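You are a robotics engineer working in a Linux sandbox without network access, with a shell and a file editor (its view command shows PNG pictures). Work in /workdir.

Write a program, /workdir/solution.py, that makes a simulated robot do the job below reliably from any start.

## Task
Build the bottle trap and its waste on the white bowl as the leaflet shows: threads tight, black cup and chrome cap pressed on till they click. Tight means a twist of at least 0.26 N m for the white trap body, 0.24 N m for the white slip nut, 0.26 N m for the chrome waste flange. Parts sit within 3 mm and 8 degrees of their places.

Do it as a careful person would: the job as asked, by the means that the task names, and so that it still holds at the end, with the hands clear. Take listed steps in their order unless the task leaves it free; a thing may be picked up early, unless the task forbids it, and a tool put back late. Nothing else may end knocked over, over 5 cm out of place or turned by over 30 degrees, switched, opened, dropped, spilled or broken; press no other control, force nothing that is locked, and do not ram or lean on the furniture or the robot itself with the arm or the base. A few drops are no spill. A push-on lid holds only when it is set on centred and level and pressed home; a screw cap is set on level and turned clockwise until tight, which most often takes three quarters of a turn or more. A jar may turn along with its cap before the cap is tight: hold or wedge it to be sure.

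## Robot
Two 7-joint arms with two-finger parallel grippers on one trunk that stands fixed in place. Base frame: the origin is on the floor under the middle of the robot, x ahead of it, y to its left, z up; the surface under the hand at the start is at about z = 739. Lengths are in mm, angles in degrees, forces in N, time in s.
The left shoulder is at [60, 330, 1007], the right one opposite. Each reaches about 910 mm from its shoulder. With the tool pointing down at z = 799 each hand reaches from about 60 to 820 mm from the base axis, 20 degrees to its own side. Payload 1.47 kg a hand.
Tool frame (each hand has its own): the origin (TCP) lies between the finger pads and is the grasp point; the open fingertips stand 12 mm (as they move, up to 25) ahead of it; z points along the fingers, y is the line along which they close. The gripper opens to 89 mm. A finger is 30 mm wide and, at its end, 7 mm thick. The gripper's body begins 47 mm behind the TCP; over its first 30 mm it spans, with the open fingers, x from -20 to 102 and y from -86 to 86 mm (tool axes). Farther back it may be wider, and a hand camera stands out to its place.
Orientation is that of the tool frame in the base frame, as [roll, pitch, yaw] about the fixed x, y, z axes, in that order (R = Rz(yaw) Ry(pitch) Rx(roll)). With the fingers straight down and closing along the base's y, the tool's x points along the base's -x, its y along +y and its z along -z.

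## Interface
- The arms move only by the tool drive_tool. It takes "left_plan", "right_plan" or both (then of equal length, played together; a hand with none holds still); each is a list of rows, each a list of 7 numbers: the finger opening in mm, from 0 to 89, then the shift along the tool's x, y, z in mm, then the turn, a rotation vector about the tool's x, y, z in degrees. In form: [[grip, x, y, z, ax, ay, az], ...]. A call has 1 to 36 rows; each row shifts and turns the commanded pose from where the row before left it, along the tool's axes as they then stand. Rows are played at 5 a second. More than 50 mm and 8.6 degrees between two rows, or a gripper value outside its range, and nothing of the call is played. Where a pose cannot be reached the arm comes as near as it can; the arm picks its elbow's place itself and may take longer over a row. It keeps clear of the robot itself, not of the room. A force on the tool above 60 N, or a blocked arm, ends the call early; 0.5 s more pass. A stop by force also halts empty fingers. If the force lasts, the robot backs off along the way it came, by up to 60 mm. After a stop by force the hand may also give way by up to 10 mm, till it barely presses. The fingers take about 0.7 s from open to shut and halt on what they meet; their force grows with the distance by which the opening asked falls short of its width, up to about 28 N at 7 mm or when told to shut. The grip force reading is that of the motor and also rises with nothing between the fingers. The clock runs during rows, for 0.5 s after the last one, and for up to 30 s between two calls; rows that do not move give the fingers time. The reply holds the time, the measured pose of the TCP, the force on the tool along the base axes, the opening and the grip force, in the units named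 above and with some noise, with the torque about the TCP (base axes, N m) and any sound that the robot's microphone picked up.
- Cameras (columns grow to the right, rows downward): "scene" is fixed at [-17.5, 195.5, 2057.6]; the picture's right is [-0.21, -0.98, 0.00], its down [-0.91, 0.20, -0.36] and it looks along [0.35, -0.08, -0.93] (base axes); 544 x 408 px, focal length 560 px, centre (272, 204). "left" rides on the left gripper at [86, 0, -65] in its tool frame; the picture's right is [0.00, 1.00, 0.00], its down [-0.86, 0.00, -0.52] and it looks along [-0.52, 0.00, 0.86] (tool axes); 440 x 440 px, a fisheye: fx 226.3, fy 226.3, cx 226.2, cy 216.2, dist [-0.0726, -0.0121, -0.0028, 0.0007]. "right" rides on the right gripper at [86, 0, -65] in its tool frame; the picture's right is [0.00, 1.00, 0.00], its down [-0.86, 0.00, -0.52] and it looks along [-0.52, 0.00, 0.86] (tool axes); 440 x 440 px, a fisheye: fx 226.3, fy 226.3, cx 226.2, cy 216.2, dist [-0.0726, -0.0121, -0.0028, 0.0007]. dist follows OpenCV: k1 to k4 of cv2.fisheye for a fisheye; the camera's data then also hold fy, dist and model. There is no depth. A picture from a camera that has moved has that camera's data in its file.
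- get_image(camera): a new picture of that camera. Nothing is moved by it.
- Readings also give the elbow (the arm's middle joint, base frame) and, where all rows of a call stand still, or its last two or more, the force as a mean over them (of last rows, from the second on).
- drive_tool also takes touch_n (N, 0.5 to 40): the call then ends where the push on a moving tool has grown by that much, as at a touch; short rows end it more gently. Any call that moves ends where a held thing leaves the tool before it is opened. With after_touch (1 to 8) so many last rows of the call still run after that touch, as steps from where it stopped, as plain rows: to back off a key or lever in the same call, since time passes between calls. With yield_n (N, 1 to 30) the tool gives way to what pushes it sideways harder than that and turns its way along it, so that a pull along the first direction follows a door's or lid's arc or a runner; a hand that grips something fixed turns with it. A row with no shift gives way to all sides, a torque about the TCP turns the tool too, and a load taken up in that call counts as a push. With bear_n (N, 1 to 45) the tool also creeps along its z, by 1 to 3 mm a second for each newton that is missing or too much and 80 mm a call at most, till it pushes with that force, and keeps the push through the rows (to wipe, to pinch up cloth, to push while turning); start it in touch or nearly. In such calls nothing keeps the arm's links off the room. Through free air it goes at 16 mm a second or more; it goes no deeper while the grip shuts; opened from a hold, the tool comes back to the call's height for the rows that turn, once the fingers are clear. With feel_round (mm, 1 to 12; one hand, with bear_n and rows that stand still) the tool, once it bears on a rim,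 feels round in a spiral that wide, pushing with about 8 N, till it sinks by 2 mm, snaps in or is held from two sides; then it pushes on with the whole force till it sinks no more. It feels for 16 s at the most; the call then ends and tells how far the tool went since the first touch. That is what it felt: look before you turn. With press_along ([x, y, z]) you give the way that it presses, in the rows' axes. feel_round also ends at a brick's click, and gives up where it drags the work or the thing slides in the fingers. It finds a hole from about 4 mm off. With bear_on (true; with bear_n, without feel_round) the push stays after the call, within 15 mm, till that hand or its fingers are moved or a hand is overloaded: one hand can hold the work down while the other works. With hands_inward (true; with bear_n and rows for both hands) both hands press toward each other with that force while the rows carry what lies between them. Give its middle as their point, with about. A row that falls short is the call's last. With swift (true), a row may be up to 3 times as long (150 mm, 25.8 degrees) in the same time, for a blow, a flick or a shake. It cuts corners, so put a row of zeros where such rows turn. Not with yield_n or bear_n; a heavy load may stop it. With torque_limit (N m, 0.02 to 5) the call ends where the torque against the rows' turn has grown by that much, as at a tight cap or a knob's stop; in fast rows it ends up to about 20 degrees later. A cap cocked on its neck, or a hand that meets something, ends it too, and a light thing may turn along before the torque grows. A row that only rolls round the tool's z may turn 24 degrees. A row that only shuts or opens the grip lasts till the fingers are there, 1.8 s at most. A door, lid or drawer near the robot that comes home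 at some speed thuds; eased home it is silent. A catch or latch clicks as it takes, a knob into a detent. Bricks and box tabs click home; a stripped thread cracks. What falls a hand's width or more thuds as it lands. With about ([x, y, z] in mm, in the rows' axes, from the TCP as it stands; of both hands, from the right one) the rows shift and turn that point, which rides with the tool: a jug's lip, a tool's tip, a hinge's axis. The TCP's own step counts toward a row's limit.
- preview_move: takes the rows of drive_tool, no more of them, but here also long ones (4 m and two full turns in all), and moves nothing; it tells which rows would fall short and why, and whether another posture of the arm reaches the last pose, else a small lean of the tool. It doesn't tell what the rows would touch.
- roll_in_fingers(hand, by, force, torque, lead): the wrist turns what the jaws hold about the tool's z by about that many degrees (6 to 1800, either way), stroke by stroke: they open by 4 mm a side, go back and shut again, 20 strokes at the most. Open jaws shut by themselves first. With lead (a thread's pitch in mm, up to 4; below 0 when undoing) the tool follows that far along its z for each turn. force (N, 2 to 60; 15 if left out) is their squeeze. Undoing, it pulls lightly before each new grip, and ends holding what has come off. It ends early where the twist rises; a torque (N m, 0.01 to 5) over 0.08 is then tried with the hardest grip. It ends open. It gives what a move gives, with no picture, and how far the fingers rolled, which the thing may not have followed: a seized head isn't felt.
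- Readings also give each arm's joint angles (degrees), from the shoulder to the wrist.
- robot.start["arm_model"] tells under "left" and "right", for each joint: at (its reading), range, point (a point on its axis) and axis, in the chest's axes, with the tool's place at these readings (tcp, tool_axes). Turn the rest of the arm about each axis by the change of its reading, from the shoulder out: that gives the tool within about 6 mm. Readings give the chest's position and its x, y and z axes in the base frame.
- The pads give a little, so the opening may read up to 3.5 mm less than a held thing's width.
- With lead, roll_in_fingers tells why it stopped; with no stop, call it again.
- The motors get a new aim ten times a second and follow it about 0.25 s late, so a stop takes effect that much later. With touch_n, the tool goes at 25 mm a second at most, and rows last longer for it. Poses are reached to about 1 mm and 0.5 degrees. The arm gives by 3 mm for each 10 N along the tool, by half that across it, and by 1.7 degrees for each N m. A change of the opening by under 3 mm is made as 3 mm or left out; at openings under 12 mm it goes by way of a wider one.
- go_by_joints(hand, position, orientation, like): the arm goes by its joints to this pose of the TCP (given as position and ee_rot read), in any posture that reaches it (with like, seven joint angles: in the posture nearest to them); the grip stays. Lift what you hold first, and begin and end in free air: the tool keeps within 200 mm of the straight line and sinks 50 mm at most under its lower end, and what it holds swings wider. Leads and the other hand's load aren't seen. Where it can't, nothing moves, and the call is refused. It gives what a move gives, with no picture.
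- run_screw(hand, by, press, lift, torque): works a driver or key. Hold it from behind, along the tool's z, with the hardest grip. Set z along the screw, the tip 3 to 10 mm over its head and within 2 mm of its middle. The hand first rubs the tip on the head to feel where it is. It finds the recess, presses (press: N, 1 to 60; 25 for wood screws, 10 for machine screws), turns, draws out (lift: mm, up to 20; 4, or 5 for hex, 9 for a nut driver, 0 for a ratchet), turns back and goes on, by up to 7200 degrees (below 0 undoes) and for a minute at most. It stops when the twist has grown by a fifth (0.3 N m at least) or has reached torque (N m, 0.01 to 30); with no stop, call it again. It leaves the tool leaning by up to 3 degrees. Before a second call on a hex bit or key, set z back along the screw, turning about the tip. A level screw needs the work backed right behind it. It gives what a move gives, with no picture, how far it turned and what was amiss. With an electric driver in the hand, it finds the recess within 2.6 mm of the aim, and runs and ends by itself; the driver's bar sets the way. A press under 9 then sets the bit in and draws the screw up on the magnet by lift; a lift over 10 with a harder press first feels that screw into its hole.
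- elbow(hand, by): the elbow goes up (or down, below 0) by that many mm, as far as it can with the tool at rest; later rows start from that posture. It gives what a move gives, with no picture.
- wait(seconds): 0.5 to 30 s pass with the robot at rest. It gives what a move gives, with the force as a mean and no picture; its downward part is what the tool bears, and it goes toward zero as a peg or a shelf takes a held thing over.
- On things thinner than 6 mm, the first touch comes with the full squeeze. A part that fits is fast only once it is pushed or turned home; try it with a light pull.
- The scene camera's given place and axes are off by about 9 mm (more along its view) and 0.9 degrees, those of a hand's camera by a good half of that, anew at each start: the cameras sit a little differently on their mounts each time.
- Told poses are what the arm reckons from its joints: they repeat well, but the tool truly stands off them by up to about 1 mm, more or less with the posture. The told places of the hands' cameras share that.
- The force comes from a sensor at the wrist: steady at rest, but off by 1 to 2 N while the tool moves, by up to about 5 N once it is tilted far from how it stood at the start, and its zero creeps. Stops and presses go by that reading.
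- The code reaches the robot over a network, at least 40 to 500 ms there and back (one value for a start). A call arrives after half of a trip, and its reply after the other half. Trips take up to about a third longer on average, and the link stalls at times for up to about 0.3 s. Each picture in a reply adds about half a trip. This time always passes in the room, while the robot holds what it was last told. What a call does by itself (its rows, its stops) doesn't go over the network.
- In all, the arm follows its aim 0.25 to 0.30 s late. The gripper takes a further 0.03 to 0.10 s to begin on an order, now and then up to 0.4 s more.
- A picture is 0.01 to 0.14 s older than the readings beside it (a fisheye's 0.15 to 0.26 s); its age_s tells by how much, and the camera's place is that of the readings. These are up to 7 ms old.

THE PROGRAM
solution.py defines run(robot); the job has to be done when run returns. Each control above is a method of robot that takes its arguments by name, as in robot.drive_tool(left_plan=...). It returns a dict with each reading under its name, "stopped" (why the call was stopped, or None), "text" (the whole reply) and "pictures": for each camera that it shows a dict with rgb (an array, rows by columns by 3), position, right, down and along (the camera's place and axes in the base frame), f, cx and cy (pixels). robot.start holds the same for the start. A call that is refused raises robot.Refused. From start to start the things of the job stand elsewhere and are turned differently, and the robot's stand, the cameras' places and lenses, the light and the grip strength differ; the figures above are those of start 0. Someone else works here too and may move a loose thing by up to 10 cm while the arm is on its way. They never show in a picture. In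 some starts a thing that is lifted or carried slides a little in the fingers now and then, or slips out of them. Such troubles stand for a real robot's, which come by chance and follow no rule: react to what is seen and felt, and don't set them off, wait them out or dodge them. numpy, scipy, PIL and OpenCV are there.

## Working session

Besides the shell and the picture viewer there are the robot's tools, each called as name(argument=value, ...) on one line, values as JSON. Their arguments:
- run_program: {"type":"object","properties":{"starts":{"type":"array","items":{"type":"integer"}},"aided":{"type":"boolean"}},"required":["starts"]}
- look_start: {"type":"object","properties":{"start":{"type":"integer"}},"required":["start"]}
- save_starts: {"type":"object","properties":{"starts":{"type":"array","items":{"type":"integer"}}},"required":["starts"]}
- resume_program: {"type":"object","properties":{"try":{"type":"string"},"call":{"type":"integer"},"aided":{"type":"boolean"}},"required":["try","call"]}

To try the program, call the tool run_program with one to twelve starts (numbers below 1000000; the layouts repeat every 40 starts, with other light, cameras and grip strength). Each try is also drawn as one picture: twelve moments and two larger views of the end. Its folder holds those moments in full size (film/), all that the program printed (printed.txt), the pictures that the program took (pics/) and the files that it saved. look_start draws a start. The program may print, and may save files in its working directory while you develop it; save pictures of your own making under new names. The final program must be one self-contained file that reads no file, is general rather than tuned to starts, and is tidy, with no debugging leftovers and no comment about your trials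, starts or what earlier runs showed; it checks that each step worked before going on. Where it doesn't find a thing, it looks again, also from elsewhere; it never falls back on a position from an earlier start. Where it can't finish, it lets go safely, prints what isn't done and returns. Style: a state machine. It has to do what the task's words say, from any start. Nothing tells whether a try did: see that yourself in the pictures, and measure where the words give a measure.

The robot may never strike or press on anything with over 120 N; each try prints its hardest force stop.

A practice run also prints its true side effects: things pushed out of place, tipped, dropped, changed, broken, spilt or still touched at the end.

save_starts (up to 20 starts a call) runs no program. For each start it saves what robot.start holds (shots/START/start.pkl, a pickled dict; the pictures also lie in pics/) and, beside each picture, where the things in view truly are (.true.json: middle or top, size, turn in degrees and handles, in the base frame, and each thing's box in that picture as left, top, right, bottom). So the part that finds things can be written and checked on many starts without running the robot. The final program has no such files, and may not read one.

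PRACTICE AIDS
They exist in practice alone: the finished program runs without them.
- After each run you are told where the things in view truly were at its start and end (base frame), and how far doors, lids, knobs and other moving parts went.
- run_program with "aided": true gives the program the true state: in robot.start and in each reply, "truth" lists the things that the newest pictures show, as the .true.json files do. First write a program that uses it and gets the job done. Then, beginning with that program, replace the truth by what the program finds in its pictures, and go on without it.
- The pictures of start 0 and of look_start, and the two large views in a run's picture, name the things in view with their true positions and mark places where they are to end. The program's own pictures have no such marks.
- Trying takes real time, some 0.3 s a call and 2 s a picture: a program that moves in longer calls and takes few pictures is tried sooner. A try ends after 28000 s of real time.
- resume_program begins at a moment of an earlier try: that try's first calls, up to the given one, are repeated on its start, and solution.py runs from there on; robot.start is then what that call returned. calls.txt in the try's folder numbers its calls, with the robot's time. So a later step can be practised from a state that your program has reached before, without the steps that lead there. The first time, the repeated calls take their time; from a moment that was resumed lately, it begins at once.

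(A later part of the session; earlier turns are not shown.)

```bash
cd /workdir; cat old/src_1500/i_build.py | head -420
```

```text
# ------------------------------------------------------- the state machine

HOVER = 16.0
MOST_SETBACKS = 8
MOST_ATTEMPTS = 14
PECKS = [radius * turn(Z * 360 * number / count)[:, 0]
         for radius, count in ((0, 2), (0.9, 5), (1.8, 9), (2.8, 12)) for number in range(count)]


class State(Enum):
    CALIBRATE = auto()
    SURVEY = auto()
    CHOOSE = auto()
    LOCATE = auto()
    GRASP = auto()
    SET_DOWN = auto()
    SET_ON = auto()
    PRESS = auto()
    SCREW = auto()
    AIM_OUTLET = auto()
    CHECK = auto()
    INSPECT = auto()
    RECOVER = auto()
    FINISH = auto()


class Destination(NamedTuple):
    state: State         # that takes a part there
    places: list         # the part's poses to choose from
    way_out: np.ndarray  # the shift by which the hand leaves


class Builder:
    """Each state has a method of its name, which returns the next state or raises a Setback."""

    def __init__(self, robot):
        self.link, self.bench = Link(robot), Bench()
        self.pilot = Pilot(self.link, self.bench)
        self.bowl, _, self.body, _, _, self.nut, self.cup, *_ = self.bench.kit
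        self.arm, self.part, self.views, self.destination = self.pilot.arms[0], self.bench.loose[0], [], None
        self.setbacks, self.attempts, self.surveys, self.is_on_stack, self.last_setback = 0, 0, 0, False, None

    def run(self):
        state = State.CALIBRATE
        while state is not None:
            try:
                state = getattr(self, state.name.lower())()
            except Setback as setback:
                print(f"{state.name}: {setback}")
                self.last_setback = setback
                self.setbacks += setback.weight
                self.pilot.variety = 0.5 * self.setbacks
                state = State.RECOVER if self.setbacks < MOST_SETBACKS else State.FINISH

    # Getting to know the work place

    def calibrate(self):
        """Finds the bowl, calibrates both arms on it, then finds the board and the leaflet."""
        self.bowl.pose, self.bench.level = None, TABLE + BOARD_THICKNESS
        for arm in self.pilot.arms:
            arm.calibration = Calibration()
            arm.swing_to(arm.home, arm.kinematics.solve(arm.home))
        views = [view for arm in self.pilot.arms for view in self.calibrate_arm(arm)]
        rotation = find_board(views, self.bench.level)[:3, :3]
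        self.bench.board = pose(self.bowl.pose[:3, 3], rotation) @ pose(-BOWL_ON_BOARD)
        self.bench.leaflet = find_leaflet(views, self.bench.board)
        self.bench.peg = apply(self.bench.board, PEG)
        return State.SURVEY

    def calibrate_arm(self, arm):
        """Looks at the bowl from all sides and touches its rim; returns two views of the whole table."""
        known, overviews, views, feet = self.bowl.pose, [], [], []
        for sideways in (300, 100, -100):
            place = [510 + 25 * (self.setbacks % 3), (sideways - 50 * (self.setbacks % 2)) * arm.side, TABLE + 310]
            tool = pose(place, turn(Z * 180) @ DOWN @ turn(Y * 31))
            arm.swing_to(tool, arm.kinematics.solve(tool))
            arm.set_grip(0)
            overviews.append(arm.look())
        arm.calibration.white = np.percentile(overviews[-1].rgb, 85, axis=(0, 1))
        foot = apply(find_board(overviews, self.bench.level), BOWL_ON_BOARD) if known is None else known[:3, 3]
        for distance in (130, 80, 80, 80, 80):
            self.bowl.pose, self.bench.level = pose(foot), foot[2]
            views.append(self.pilot.look_at(arm, foot + Z * self.bowl.shape.height, distance, views[-2:]))
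            arm.calibration.mount = np.eye(4)
            feet.append(find_bowl(self.bowl, views[-1], foot))
            if feet[-1] is None:
                raise Setback("the bowl isn't to be seen")
            foot = guess_mount(views, feet)
        _, foot = fit_mount(self.bowl, views + overviews, foot, 9)
        self.bowl.pose, self.bench.level = pose(foot), foot[2]
        error = Z * self.press_home(self.bowl, [arm], 22)
        arm.calibration.mount = shifted(arm.calibration.mount, error @ views[0].told[:3, :3])
        score, foot = fit_mount(self.bowl, views + overviews, foot + error, 0)
        if score < 0.72 - 0.05 * self.setbacks or (known is not None and norm(foot - known[:3, 3]) > 8):
            raise Setback(f"the {arm.name} camera's views of the bowl don't agree")
        self.bowl.pose = pose(foot) if known is None else known
        self.bench.level = self.bowl.pose[2, 3]
        arm.calibration.offset = self.bowl.pose[:3, 3] - foot
        arm.settle()
        self.pilot.park(arm)
        return overviews[:2]

    def survey(self):
        """Finds all loose parts."""
        self.look_for(self.bench.loose, is_wide=self.surveys > 0)
        self.surveys += 1
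        missing = [part for part in self.bench.loose if part.pose is None]
        self.is_on_stack = self.part in missing
        if missing and (self.surveys == 1 or self.is_on_stack):
            raise Setback(f"the {missing[0].name} isn't to be seen")
        return State.CHOOSE

    def look_for(self, parts, is_wide=False):
        """Looks over the board, or also widely round it, and notes where some parts are seen."""
        length, width = BOARD_HALF
        places = [(0.2, -0.5), (0.2, 0.5), (0.62, 0.5), (0.62, -0.5), (1.05, -0.5), (1.05, 0.5)]
        if is_wide:
            places += [(1.5, 0.7), (1.5, -0.7), (0.9, -1.2), (0.3, -1.2), (0.9, 1.3), (1.4, 1.6), (1.9, 0)]
        views = []
        for arm in (self.arm, self.arm.mate):
            eyes = [(-arm.side * x * length, y * width, 240 + 20 * (self.surveys % 3)) for x, y in places]
            views += self.pilot.look_down(arm, apply(self.bench.board, eyes))
        reach = np.array([width + 110, length + 150]) + 250 * is_wide
        taken = self.bench.sites([self.bowl])
        for part, where in find_parts(parts, views, self.bench.board[:3, 3], reach, taken).items():
            part.pose = where

    def choose(self):
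        """Takes the leaflet's next part, or first one that stands where the body's outlet will sweep."""
        if not self.bench.loose:
            return State.FINISH
        self.part, self.is_on_stack = self.bench.loose[0], False
        if self.part.pose is None:
            return State.SURVEY
        if self.part is self.body:
            self.part = next(filter(self.is_in_the_way, self.bench.loose[1:]), self.body)
        return State.LOCATE

    def is_in_the_way(self, part):
        if part.pose is None:
            return False
        skin = part.skin - self.bowl.pose[:3, 3]
        return np.any((skin[:, 2] > 52) & (norm(skin[:, :2]) < 68))

    # Fetching a part

    def look_round(self, point, distance):
        views = [self.pilot.look_at(self.arm, point, distance)]
        return views + [self.pilot.look_at(self.arm, point, distance, views)]

    def locate(self):
        """Looks at the part from close by; if it has gone, searches round there."""
        part, level = self.part, self.bench.level
        plan = self.setbacks % 3 < 2 and self.plan_grasp()
        self.arm = plan[1] if plan else self.pilot.nearer(part.middle)
        try:
            self.views = self.look_round(part.middle, 65 + part.shape.extent)
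        except Setback:
            if plan is None:
                self.rule_out_place()
            raise
        score, where = refine(part, self.views, part.pose, level)
        if score > CERTAIN and self.is_at(part, where, self.views[-1]):
            part.pose = where
            return State.GRASP
        taken = self.bench.sites(other for other in self.bench.kit if other is not part)
        for views in (self.views, self.views[-1:]):
            found = find_parts([part], views, np.array([*part.middle[:2], level]), (130, 130), taken)
            if found and self.is_at(part, found[part], self.views[-1]):
                moved = apart(found[part], part.pose)[0] > 25 or len(views) == 1
                part.pose = found[part]
                if moved:
                    raise Setback(f"the {part.name} has moved")
                return State.GRASP
        if score < POSSIBLE:
            self.rule_out_place()
        part.pose = None
        raise Setback(f"the {part.name} has gone")

    def rule_out_place(self):
        """Notes that the part isn't where it seemed to be. If it was carried, it may have fallen onto the stack."""
        self.part.not_at += (self.part.middle,)
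        self.part.pose, self.is_on_stack = None, self.attempts > 0

    def is_at(self, part, where, view):
        score, seen = rated_fit(part, [view], where, (1.5, 1.5, 0, 0, 0, 0), 3, self.hiders(part))
        return score > POSSIBLE and apart(seen, where)[0] < 3

    def destinations(self):
        """Where the part may go next, the best first."""
        part = self.part
        if part is self.bench.loose[0]:
            yield Destination(State.SET_ON, [self.bench.on_stack(part.rest, yaw) for yaw in AZIMUTHS],
                              Z * max(part.entry + HOVER - part.rest, 35))
        yield from self.resting_places(part.pose)

    def resting_places(self, origin):
        """Free places on the board for the part to stand at and, if it is lying, to lie at."""
        part = self.part
        spots = self.bench.free_spots(part, origin[:3, 3])
        lying = next(tilt for tilt in (*part.tilts, 90) if tilt > 40)
        for tilts in [[0], [lying, -lying]][:1 + (tilt_of(origin) > 40)]:
            attitudes = [part.shape.resting(tilt) for tilt in tilts]
            yield Destination(State.SET_DOWN, [pose(spot, turn(Z * yaw)) @ attitude for spot in spots
                                               for yaw in AZIMUTHS[::2] for attitude in attitudes], Z * STAND_OFF)

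    def way_up(self):
        if self.is_on_stack:
            return Z * max(STAND_OFF, self.bench.level + self.part.entry + HOVER - self.part.pose[2, 3])
        return STAND_OFF * (self.part.pose[:3, 2] if tilt_of(self.part.pose) < 30 else Z)

    def way_aside(self):
        return np.zeros(3) if self.is_on_stack else self.bench.way_aside(self.part)

    def plan_grasp(self):
        """A grasp that suits both where the part lies and where it goes: that destination, the arm and its load."""
        part, work = self.part, [self.part, *self.bench.stack]
        way_up, way_aside = self.way_up(), self.way_aside()
        for destination in self.destinations():
            state, places, way_out = destination
            least, plan = np.inf, None
            ways = [(hold, lean) for hold in part.holds for lean in hold.leans]
            for (rank, (hold, lean)), arm in itertools.product(enumerate(ways), self.pilot.arms):
                penalty = 0.3 * rank * part.pose[2, 2] ** 2 + 0.4 * (arm is not self.arm)
                tools = [tool for tool in (part.pose @ hold.tool(azimuth, lean) for azimuth in AZIMUTHS)
                         if penalty < least and tool[2, 2] < -0.3 and abs(tool[2, 1]) < 0.45]
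                gaps = hold.clear, hold.width
                room = Room(self.bench, arm, gaps, work if self.is_on_stack else [part])
                if way_aside.any():
                    tools = [tool for tool in tools if room.cost(shifted(tool, way_aside), way_up) < np.inf]
                cost, tool = self.pilot.best(room, tools, way_up)
                if penalty + cost < least:
                    room = Room(self.bench, arm, gaps, work if state is State.SET_ON else (), [part])
                    in_tool = inverse(tool) @ part.pose
                    grasp = hold.tool(90, lean) if part.shape.is_round else inverse(in_tool)
                    cost += penalty + self.pilot.best(room, places @ grasp, way_out)[0]
                    if cost < least:
                        least, plan = cost, (destination, arm, Load(part, hold, part.pose, grasp, in_tool))
            if plan:
                return plan
        return None

    def grasp(self):
        """Makes sure that the part is still there, takes it and lifts it."""
        self.count_attempt()
        plan = self.plan_grasp()
        if plan is None:
            self.part.pose = None
            raise Setback(f"there is no way to take the {self.part.name}")
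        self.destination, arm, load = plan
        self.arm, part, hold, way_up = arm, self.part, load.hold, self.way_up()
        self.pilot.approach(arm, part.pose @ inverse(load.in_tool), way_up, max(hold.clear, 40))
        view = arm.look()
        if not self.is_on_stack:
            if not self.is_at(part, part.pose, view):
                raise Setback(f"the {part.name} has moved")
            where = refine(part, [*self.views, view], part.pose, self.bench.level)[1]
            part.pose = pose(where[:3, 3], swing(part.pose[:3, 2], where[:3, 2]) @ part.pose[:3, :3])
        arm.set_grip(hold.clear)
        arm.reach_in(part.pose @ inverse(load.in_tool))
        try:
            arm.set_grip(hold.grip)
            if not arm.has(hold):
                raise Setback(f"the fingers have missed the {part.name}")
        except Setback:
            arm.set_grip(hold.clear)
            raise
        load.in_tool = inverse(arm.tool) @ part.pose
        load.in_tool[1, 3] -= apply(load.in_tool, Z * hold.height)[1]
        way_aside = self.way_aside()
        arm.load, part.pose, part.not_at = load, None, ()
        self.is_on_stack, self.link.clicks = False, 0
        if way_aside.any():
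            arm.move(shifted(arm.aim, Z * 5), 3)
            arm.move(shifted(arm.aim, way_aside), 8)
        arm.back_out()
        self.see_load(arm.look())
        return self.destination.state

    def see_load(self, view):
        """Measures how the part sits in the fingers."""
        arm, part, load = self.arm, self.part, self.arm.load
        if not arm.has(load.hold):
            arm.load = None
            raise Setback(f"the {part.name} has slipped out")
        guess, closing = arm.tool @ load.in_tool, arm.tool[:3, 1]
        across = unit(np.cross(closing, Z))
        axes = np.column_stack([across, closing, np.cross(across, closing)])
        score, where = rated_fit(part, [view], guess, (1, 0.3, 0.4, 0.3, 1.5, 0.3), 4, axes=axes)
        for reach in (7, 14):
            slid_score, slid = rated_fit(part, [view], guess, (6, 0.5, 6, 1, 10, 1), reach, axes=axes)
            if slid_score > score + (0.04 if apart(slid, where)[0] > 3 else 0.08):
                score, where = slid_score, slid
        if score < LIKELY - 0.03 * self.setbacks:
            load.slack = part.shape.extent
            raise Setback(f"the {part.name} isn't seen in the fingers")
        load.in_tool = inverse(arm.tool) @ where

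    def carry(self, destinations, lift):
        """Takes the load to above the first destination that it can reach; returns the tool's pose down there."""
        arm, load = self.arm, self.arm.load
        for state, places, way_out in destinations:
            room = Room(self.bench, arm, (load.hold.clear, load.hold.width), self.bench.stack * (state is State.SET_ON))
            cost, tool = self.pilot.best(room, places @ load.grasp, way_out)
            if cost < np.inf:
                self.pilot.approach(arm, tool, Z * lift)
                arm.retreat = tool[:3, 3] + way_out, Z
                return tool
        raise Setback(f"there is no way to put down the {self.part.name}")

    def let_go(self):
        arm, load = self.arm, self.arm.load
        self.part.pose, arm.load = arm.tool @ load.in_tool, None
        arm.set_grip(load.hold.clear)
        arm.back_out()

    def set_down(self):
        """Puts the part on a free spot of the board, or else back, to take it anew from there."""
        arm, load = self.arm, self.arm.load
        back = Destination(State.SET_DOWN, [load.origin], Z * STAND_OFF)
        destinations = [*self.resting_places(load.origin)][::-1 if load.slack else 1] + [back]
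        place = self.carry(destinations, STAND_OFF + load.slack) @ inverse(load.grasp)
        held = arm.aim @ load.in_tool
        tool = pose(place[:3, 3], swing(held[:3, 2], place[:3, 2]) @ held[:3, :3]) @ inverse(load.in_tool)
        arm.move(shifted(tool, Z * (22 + load.slack)), 14)
        for _ in range(2):
            if not arm.feel(shifted(tool, -Z * 4)) or arm.tool[2, 3] < tool[2, 3] + 4 + load.slack:
                self.let_go()
                return State.CHOOSE
        load.slack += self.part.shape.extent / 2
        raise Setback(f"something is under the {self.part.name}")

    # Building it in

    def set_on(self):
        """Lines the part up with the stack by sight, lowers it by touch and lets go."""
        arm, part, load, support = self.arm, self.part, self.arm.load, self.bench.highest
        self.carry([self.destination], part.entry + HOVER - part.rest)
        for _ in range(3):
            view = arm.look()
            self.see_load(view)
            held = arm.tool @ load.in_tool
            seen, score = fit_pose(support.shape, [view], support.pose, (0.7, 0.7, 0.3, 0, 0, 0), 4,
                                   [(part.shape, held), *self.hiders(support)])
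            if score > LIKELY:
                support.pose[:2, 3] = seen[:2, 3]
            elif 0 < score < 0.3 - 0.02 * self.setbacks and support is not self.cup:  # whose inside shows no edges
                raise Setback(f"the {support.name} is no longer seen at its place")
            lined_up = pose(self.bench.on_stack(part.entry + HOVER)[:3, 3], upright(held))
            if max(apart(held, lined_up)) < 2.5:
                break
            arm.move(lined_up @ inverse(load.in_tool), 10)
        arm.move(shifted(lined_up, Z * (4 - HOVER)) @ inverse(load.in_tool), 6)
        self.lower()
        self.is_on_stack, part.turned = True, 0.0
        try:
            if part.push:
                self.push_on()
        finally:
            self.let_go()
        if part.settles:
            return State.CHECK
        return State.PRESS if part.press else State.SCREW

    def lower(self):
        """Lowers the load to its rest; where it catches, pecks round that place."""
        arm, part = self.arm, self.part
        centre, lowest, misses = arm.aim, np.inf, 0
        floor = self.bench.level + arm.aim[2, 3] - (arm.aim @ arm.load.in_tool)[2, 3]
        while misses < len(PECKS):
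            x, y, _ = centre[:3, 3] + PECKS[misses]
            if misses > 1:
                arm.play([shifted(arm.aim, Z * 2), pose([x, y, arm.aim[2, 3] + 2], centre[:3, :3])])
            arm.feel(pose([x, y, floor + part.rest - 3], centre[:3, :3]), force=7 if misses else 4)
            height = arm.tool[2, 3] - floor
            if height < part.rest + (1.3 if misses < 6 else 3.0):
                return
            if height < lowest - 2.5:
                centre, lowest, misses = pose([x, y, 0], centre[:3, :3]), height, 0
            misses += 1
        raise Setback(f"the {part.name} doesn't go on")

    def push_on(self):
        """Pushes the load down with the fingers that carry it, harder and harder till it is home and gives no more."""
        arm, part, load = self.arm, self.part, self.arm.load
        arm.set_grip(load.hold.grip - load.hold.ease)
        tool, height = arm.aim, np.inf
        for force in np.arange(14, part.push + 1, 8):
            arm.bear(force, tool)
            before, height = height, (arm.tool @ load.in_tool)[2, 3] - self.bench.level
            if force > 0.6 * part.push and before - 0.5 < height < part.home + 1.2:
                break
        arm.bear(0, tool)

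    def hiders(self, part):
        return [(other.shape, other.pose) for other in self.bench.stack if other is not part]

    def press(self):
        """Presses the part home."""
        part = self.part
        excess = self.press_home(part, self.pilot.arms, 5)
        if part.clicks and not self.link.clicks:
            raise Setback(f"the {part.name} hasn't clicked")
        if not -2.5 < excess < 2.0:
            raise Setback(f"the {part.name} stands {excess:.1f} mm off its place")
        return State.CHECK

    def press_home(self, part, arms, beyond):
        """Presses on a part, harder and harder till it is home; returns how far above that it stands."""
        hold, way_out = part.press, self.bench.way_over(part, part.press)
        arm, tool = self.plan_press(part, arms, way_out)
        self.arm = arm
        self.pilot.approach(arm, tool, way_out, hold.grip)
        arm.settle()
        arm.move(pose([*tool[:2, 3], arm.aim[2, 3] - 5], tool[:3, :3]))
        excess = np.inf
        try:
            for force in part.forces:
                was_home, excess = excess < 1.2, self.press_with(force, hold, tool, beyond)
                if excess < -beyond or (self.link.clicks if part.clicks else was_home and excess < 1.2):
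```

```bash
cd /workdir; cp old/src_1500/i_build.py src/; sed -n 420,800p src/i_build.py; cat src/h_wrench.py
```

```text
                if excess < -beyond or (self.link.clicks if part.clicks else was_home and excess < 1.2):
                    break
        finally:
            arm.bear(0, tool)
            arm.set_grip(arm.gap + 12 if arm.gap > hold.grip + 3 else hold.clear)
        arm.back_out()
        if excess < -beyond:
            raise Setback(f"the hand has passed by the {part.name}")
        return excess

    def plan_press(self, part, arms, way_out):
        """The arm and the pose to press with. The fingers close across the way that a loaded arm drifts."""
        hold, plans = part.press, []
        for arm, (rank, lean) in itertools.product(arms, enumerate(hold.leans)):
            penalty = rank + (arm is not self.arm)
            if penalty < min(plans, key=first, default=[np.inf])[0]:
                tools = [self.bench.on_stack(part.home) @ hold.tool(azimuth, lean) for azimuth in AZIMUTHS]
                tools = [tool for tool in tools if abs(tool[:3, 1] @ arm.outward(tool[:3, 3])) < 0.3]
                room = Room(self.bench, arm, [hold.grip], self.bench.stack, [part])
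                cost, tool = self.pilot.best(room, tools, way_out)
                plans.append((cost + penalty, arm, tool))
        cost, arm, tool = min(plans, key=first)
        if cost == np.inf:
            raise Setback(f"there is no way to press on the {part.name}")
        return arm, tool

    def press_with(self, force, hold, tool, beyond):
        """Follows a part down with some force, as long as it gives way; returns how far above a pose that ends."""
        arm, excess = self.arm, np.inf
        for _ in range(8):
            if arm.read("contact_force")[2] < 4 and not arm.feel(shifted(tool, -Z * beyond)):
                return -np.inf
            before = arm.tool[2, 3]
            met = arm.bear(force, tool)
            excess = arm.tool[2, 3] + hold.give * met - tool[2, 3]
            if excess < -beyond or (met > 0.6 * force and (excess < 1.2 or before - arm.tool[2, 3] < 2)):
                break
        return excess

    def screw(self):
        """Screws the part tight."""
        wrench = Wrench(self.pilot, self.part)
        self.arm = wrench.arm
        try:
            is_tight = self.screw_body(wrench) if self.part is self.body else self.screw_held(wrench)
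        finally:
            wrench.release()
        if not is_tight:
            raise Setback(f"the {self.part.name} doesn't get tight")
        return State.CHECK

    def screw_body(self, wrench):
        """The bowl is pressed to the board, and at last wedged. The barrel, by the outlet, takes the final twist."""
        helper = wrench.arm.mate
        wedge = self.plan_wedge(wrench, helper)
        azimuth = wrench.middle + 12 + (0 if wedge is None else wrap(heading(-wedge[:3, 2]) - wrench.middle))
        wrench.descend()
        if not self.body.turned:
            wrench.turn(self.outlet_past(azimuth + 245 + THREAD_TURN) - 360, 26)
        wrench.run_on(22, 50)
        wrench.turn(max(self.outlet_past(azimuth + 188) - 10, 0))
        wrench.go_round(azimuth + wrap(self.outlet_past(azimuth + 198)))
        if wedge is None or self.setbacks % 3 == 2:
            wrench.change_hold(BODY_COLLAR)
            return wrench.nip(54, 40)
        wrench.change_hold(BODY_BARREL)
        wrench.bear(0)
        outward = unit(-wedge[:3, 2] * [1, 1, 0])
        self.pilot.approach(helper, wedge, -STAND_OFF * wedge[:3, 2], WEDGE_GAP, alone=False)
        helper.reach_in(shifted(wedge, 7 * outward))
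        try:
            if not helper.feel(shifted(wedge, -8 * outward)):
                raise Setback("the hand that wedges hasn't met the bowl")
            wrench.bear(12)
            helper.move(helper.loaded(helper.tool, 26, outward), 3)
            is_tight = wrench.nip(12, 32)
        finally:
            for place in (helper.tool, shifted(wedge, 7 * outward)):
                helper.move(place, 5)
                if helper.gap > WEDGE_GAP + 3:  # the fingers have slid round the bowl
                    helper.set_grip(WEDGE_GAP + 19)
            helper.back_out()
            helper.set_grip(WEDGE_GAP)
        self.pilot.park(helper)
        return is_tight

    def plan_wedge(self, wrench, helper):
        """The pose at which the other hand jams the bowl in its holder, if possible well off the turning arm."""
        posture = wrench.arm.kinematics.solve(wrench.seat @ BODY_BARREL.tool(wrench.middle, wrench.lean))
        room = Room(self.bench, helper, [WEDGE_GAP], gone=[self.body, *self.bench.stack],
                    obstacles=wrench.arm.kinematics.hull(wrench.arm.joints if posture is None else posture))
        for angles in (np.arange(72, 145, 8), np.arange(32, 72, 8)):
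            sides = wrench.middle + wrench.arm.side * angles
            wedges = [self.bench.on_stack(0) @ wedge_pose(side, lean) for side in sides for lean in (42, 38)
                      if wrench.low + 23 < side < wrench.high - 11]
            if (wedge := self.pilot.best(room, wedges, back=STAND_OFF)[1]) is not None:
                return wedge
        return None

    def screw_held(self, wrench):
        """The other hand holds against: the body's outlet for the nut, the cup for the flange."""
        helper = wrench.arm.mate
        if self.part is self.nut:
            hold, tools = OUTLET_HOLD, self.outlet_grasps(self.body.pose)
        else:
            hold, tools = CUP_HOLD, [self.cup.pose @ CUP_HOLD.tool(yaw, *CUP_HOLD.leans) for yaw in AZIMUTHS]
        room = Room(self.bench, helper, (hold.clear, hold.width), [self.part, *self.bench.stack])
        tool = self.pilot.choose("hold against", room, self.off_the_turning_arm(tools), back=STAND_OFF)
        self.pilot.approach(helper, tool, -STAND_OFF * tool[:3, 2], hold.clear, alone=False)
        try:
            helper.reach_in(tool)
            helper.set_grip(0)
            if not helper.has(hold):
                raise Setback("the hand that holds against has no grip")
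            wrench.descend()
            wrench.run_on(6, 90)
            is_tight = wrench.nip(4, 90)
            wrench.release()
        finally:
            helper.set_grip(hold.clear)
        self.pilot.park(helper)
        return is_tight

    def off_the_turning_arm(self, tools):
        """Those poses at which the hand that holds against comes from its own side of the stack."""
        arm = self.pilot.nearer(self.bowl.middle)
        ahead = heading(arm.outward(self.bowl.middle))
        return [tool for tool in tools if 85 < arm.side * (heading(tool[:3, 2]) - ahead) % 360 < 200]

    def outlet_grasps(self, body_pose):
        return self.off_the_turning_arm(body_pose @ OUTLET.frame @ OUTLET_HOLD.tool(180, lean)
                                        for lean in OUTLET_HOLD.leans)

    def outlet_past(self, direction):
        """How far the outlet has to turn clockwise to point in a direction."""
        return (heading(self.body.pose[:3, 0]) - direction) % 360

    def turn_due(self):
        """How far the outlet has to turn: to the hand that holds against the nut, and after that along the board."""
        if self.part is not self.body:
            angle = self.outlet_past(heading(self.bench.board[:3, 0]))
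            return angle if abs(wrap(angle)) > 4 else 0
        helper = self.pilot.nearer(self.bowl.middle).mate
        room = Room(self.bench, helper, [OUTLET_HOLD.clear], gone=self.bench.kit[:self.bench.kit.index(self.cup)])
        tools = [tool for yaw in AZIMUTHS for tool in self.outlet_grasps(self.bench.on_stack(self.body.home, yaw))]
        least, tool = self.pilot.best(room, tools, back=STAND_OFF)
        if self.pilot.best(room, self.outlet_grasps(self.body.pose), back=STAND_OFF)[0] <= least + 1.5:
            return 0
        return self.outlet_past(heading(-tool[:3, 2]))

    def aim_outlet(self):
        """Turns the whole stack, always clockwise so that no thread comes loose."""
        self.count_attempt()
        angle, wrench = self.turn_due(), Wrench(self.pilot, self.part)
        aimed = self.body.pose @ pose(rotation=turn(-Z * angle))
        try:
            wrench.descend()
            wrench.turn(angle)
        finally:
            wrench.release()
        self.body.pose = aimed
        return State.CHECK

    # Checking, and coping

    def find_on_stack(self, heights):
        """Looks for the part on the stack's axis, near some heights; returns how sure that is, and its pose."""
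        part = self.part
        top = max(part.home + part.shape.height, self.bench.highest.home + self.bench.highest.shape.height)
        self.views = self.look_round(self.bench.on_stack(top)[:3, 3], 55)
        if self.body in (part, *self.bench.stack) and not self.see_outlet() and part.twist:
            return 0.0, part.pose
        yaw = heading(self.body.pose[:3, 0]) if part.twist else 0
        return max((rated_fit(part, self.views, self.bench.on_stack(height, yaw), (1.5, 1.5, 3, 2, 2, 0),
                              hiders=self.hiders(part)) for height in heights), key=first)

    def see_outlet(self):
        """Tells if the body's outlet is seen on the stack, and notes its direction."""
        barrel, seat = Shape(self.body.shape.lathes[0]), self.bench.on_stack(self.body.home)
        if self.part is self.body:  # wedging the bowl can shift the board
            seen, score = fit_pose(barrel, self.views, seat, (3, 3, 2, 0, 0, 0), 9, self.hiders(self.body))
            if score > LIKELY:
                seat[:2, 3] = seen[:2, 3]
                for built in self.bench.stack:
                    built.pose[:2, 3] = seen[:2, 3]
        score, yaw = find_outlet(self.views, seat, [*self.hiders(self.body), (barrel, seat)])
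        if score > LIKELY:
            self.body.pose = self.bench.on_stack(self.body.home, yaw)
        return score > LIKELY

    def check(self):
        """Sees that the part sits at its place, and notes where exactly that is."""
        part = self.part
        score, where = self.find_on_stack([part.home])
        excess = where[2, 3] - self.bench.level - part.home
        if score < LIKELY or not -4 < excess < 1.2 + 0.25 * self.setbacks or tilt_of(where) > 4 + 0.5 * self.setbacks:
            raise Setback(f"the {part.name} isn't seen at its place")
        part.pose = pose([*apply(where, 2 * part.shape.middle)[:2], self.bench.level + part.home], upright(where))
        if part.twist and self.turn_due():
            return State.AIM_OUTLET
        self.bench.stack.append(part)
        self.setbacks, self.attempts, self.surveys, self.pilot.variety, self.is_on_stack = 0, 0, 0, 0.0, False
        return State.CHOOSE

    def count_attempt(self):
        """Keeps the states from going round in a circle."""
        self.attempts += 1
        if self.attempts > MOST_ATTEMPTS:
            raise Setback(f"there is no progress with the {self.part.name}")

    def inspect(self):
        """Finds out what has become of a part that was left on the stack."""
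        part = self.part
        score, where = self.find_on_stack(np.arange(part.home, part.entry + 6, 6))
        if score < LIKELY + 0.02 * self.setbacks:
            part.pose = None
            return State.CHOOSE
        part.pose = where
        height = where[2, 3] - self.bench.level
        if part.settles and height < part.home + 1 and tilt_of(where) < 4:
            return State.CHECK
        is_seated = height < part.rest + 3 and tilt_of(where) < 8
        if not is_seated and not part.turned:
            return State.GRASP
        return State.PRESS if part.press else State.SCREW

    def recover(self):
        """Draws the hands back and picks the state to go on with."""
        for arm in self.pilot.arms:
            arm.back_out()
        if self.bench.board is None:
            return State.CALIBRATE
        if self.arm.load:
            return State.SET_DOWN
        if isinstance(self.last_setback, Obstacle):
            self.look_for(self.bench.loose[1:] if self.is_on_stack else self.bench.loose)
        return State.INSPECT if self.is_on_stack else State.CHOOSE

    def finish(self):
        """Puts down what is still held, takes the hands away and tells how far the job got."""
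        steps = [self.set_down] * bool(self.arm.load) + [partial(self.pilot.park, arm) for arm in self.pilot.arms]
        for step in steps:
            try:
                step()
            except Setback as setback:
                print(f"FINISH: {setback}")
        missing = ", ".join(part.name for part in self.bench.loose)
        print(f"Not done, not built in: {missing}." if missing else "The bottle trap is built.")


def run(robot):
    Builder(robot).run()
# ---------------------------------------------------------------- screwing

class Wrench:
    """An arm that turns a part about the stack's axis, stroke by stroke. Angles count clockwise."""

    def __init__(self, pilot, part):
        self.part, self.hold, self.seat = part, part.twist, pilot.bench.on_stack(part.home)
        self.arm = pilot.nearer(pilot.bench.stack[0].middle)
        self.room = Room(pilot.bench, self.arm, [self.hold.clear], [part, *pilot.bench.stack])
        self.way_out = pilot.bench.way_over(part, self.hold)
        self.middle = heading(-self.arm.outward(self.seat[:3, 3]))
        self.lean, self.low, self.high = max(map(self._span, self.hold.leans), key=lambda span: span[2] - span[1])
        if self.high - self.low < 35:
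            raise Setback(f"there is no room to turn the {part.name}")
        self.azimuth, self.push, self.zero = self.high, None, 0.0
        pilot.approach(self.arm, self.seat @ self.hold.tool(self.azimuth, self.lean), self.way_out, self.hold.clear)

    def _span(self, lean):
        """A lean, with the lowest and the highest azimuth between which the hand can turn at it."""
        def possible(azimuth):
            return self.room.cost(self.seat @ self.hold.tool(azimuth, lean), self.way_out) < 12

        ways = [self.middle + sense * np.arange(0, 97 if lean else 145, 8) for sense in (-1, 1)]
        return lean, *([self.middle, *itertools.takewhile(possible, way)][-1] for way in ways)

    def place(self, ahead=0.0):
        """The tool's pose now, or some degrees further on."""
        height = np.interp(self.part.turned + ahead, [0, THREAD_TURN], [self.part.rest - self.part.home, 0])
        return shifted(self.seat, Z * height) @ self.hold.tool(self.azimuth - ahead, self.lean)

    def twist(self):
        """The torque about the axis, in N m."""
        lever = (self.arm.tool[:3, 3] - self.seat[:3, 3]) / 1000
        return (self.arm.read("wrist_torque") + np.cross(lever, self.arm.read("contact_force")))[2] - self.zero

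    def descend(self):
        self.arm.reach_in(self.place())

    def change_hold(self, hold):
        self.release()
        self.hold = hold
        self.arm.set_grip(hold.clear)
        self.descend()

    def release(self):
        if self.push is not None:
            self.arm.bear(0, self.place())
            self.arm.set_grip(self.hold.clear)
            self.push = None

    def go_round(self, azimuth):
        """Takes the open hand round the part to an azimuth."""
        self.release()
        angle = self.azimuth - azimuth
        if abs(angle) > 0.5 and self.lean:
            self.arm.play([self.place(step) for step in self._steps(angle, 8)])
        elif abs(angle) > 0.5:
            self.arm.roll(angle)
        self.azimuth = azimuth

    @staticmethod
    def _steps(angle, rate):
        return np.linspace(0, angle, int(abs(angle) / rate + 1.999))[1:]

    def bear(self, push):
        """Grips the part and bears down on it with some force."""
        if self.push is None:
            self.zero += self.twist()
            self.push = 0
            self.arm.set_grip(0)
            if not self.arm.has(self.hold):
                raise Setback(f"the fingers have missed the {self.part.name}")
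        if push != self.push:
            self.arm.move(self.arm.loaded(self.place(), push), 4)
            self.push = push

    def turn(self, angle, push=0, rate=8.0, **guard):
        """Turns the part while bearing down on it; tells if the guard ended that."""
        while abs(angle) > 1:
            start, end = (self.high, self.low)[::int(np.sign(angle))]
            if (self.azimuth - end) * np.sign(angle) < min(abs(angle), 30):
                self.go_round(start)
            self.bear(push)
            stroke = min(angle, self.azimuth - end, key=abs)
            ending = self.arm.play([self.arm.loaded(self.place(step), push) for step in self._steps(stroke, rate)],
                                   **guard)
            if ending != "done":
                stroke = stroke / 2 + wrap(self.azimuth - heading(self.arm.tool[:3, 1]) + 90 - stroke / 2)
                self.push = 0
            angle, self.azimuth = angle - stroke, self.azimuth - stroke
            self.part.turned = max(self.part.turned + stroke, 0)
            self.part.pose = turned(self.part.pose, turn(-Z * stroke), self.seat[:3, 3])
            if ending == "felt":
                return True
        return False

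    def run_on(self, push, beyond):
        """Screws the part on, slowly near the thread's end, till the twist rises or some way beyond that end."""
        drift = 0.006 * self.lean  # of the torque reading, as a leaning hand goes round
        if not self.turn(max(THREAD_TURN - 60 - self.part.turned, 0), push, torque_limit=0.15 + drift):
            self.turn(max(THREAD_TURN - self.part.turned, 0) + beyond, push, 2.5, torque_limit=0.1 + drift / 2)
        elif self.part.turned < THREAD_TURN / 2:
            self.turn(-self.part.turned - 45, push)
            raise Setback(f"the thread of the {self.part.name} has jammed")

    def nip(self, push, most):
        """Tightens in small steps till the twist is ample or the fingers slip; tells if the part is tight."""
        twists, steady, tight = [0, 0], [0], self.part.torque
        while most > 0 and steady[-1] < tight + 0.11 and max(steady[:-6], default=0) < tight + 0.04:
            step = 1.5 if twists[-1] > 0.12 else 3.0
            self.turn(step, push)
            twists.append(self.twist())
            steady.append(min(twists[-2:]))
            most -= step
        return max(steady) > tight + 0.02
```

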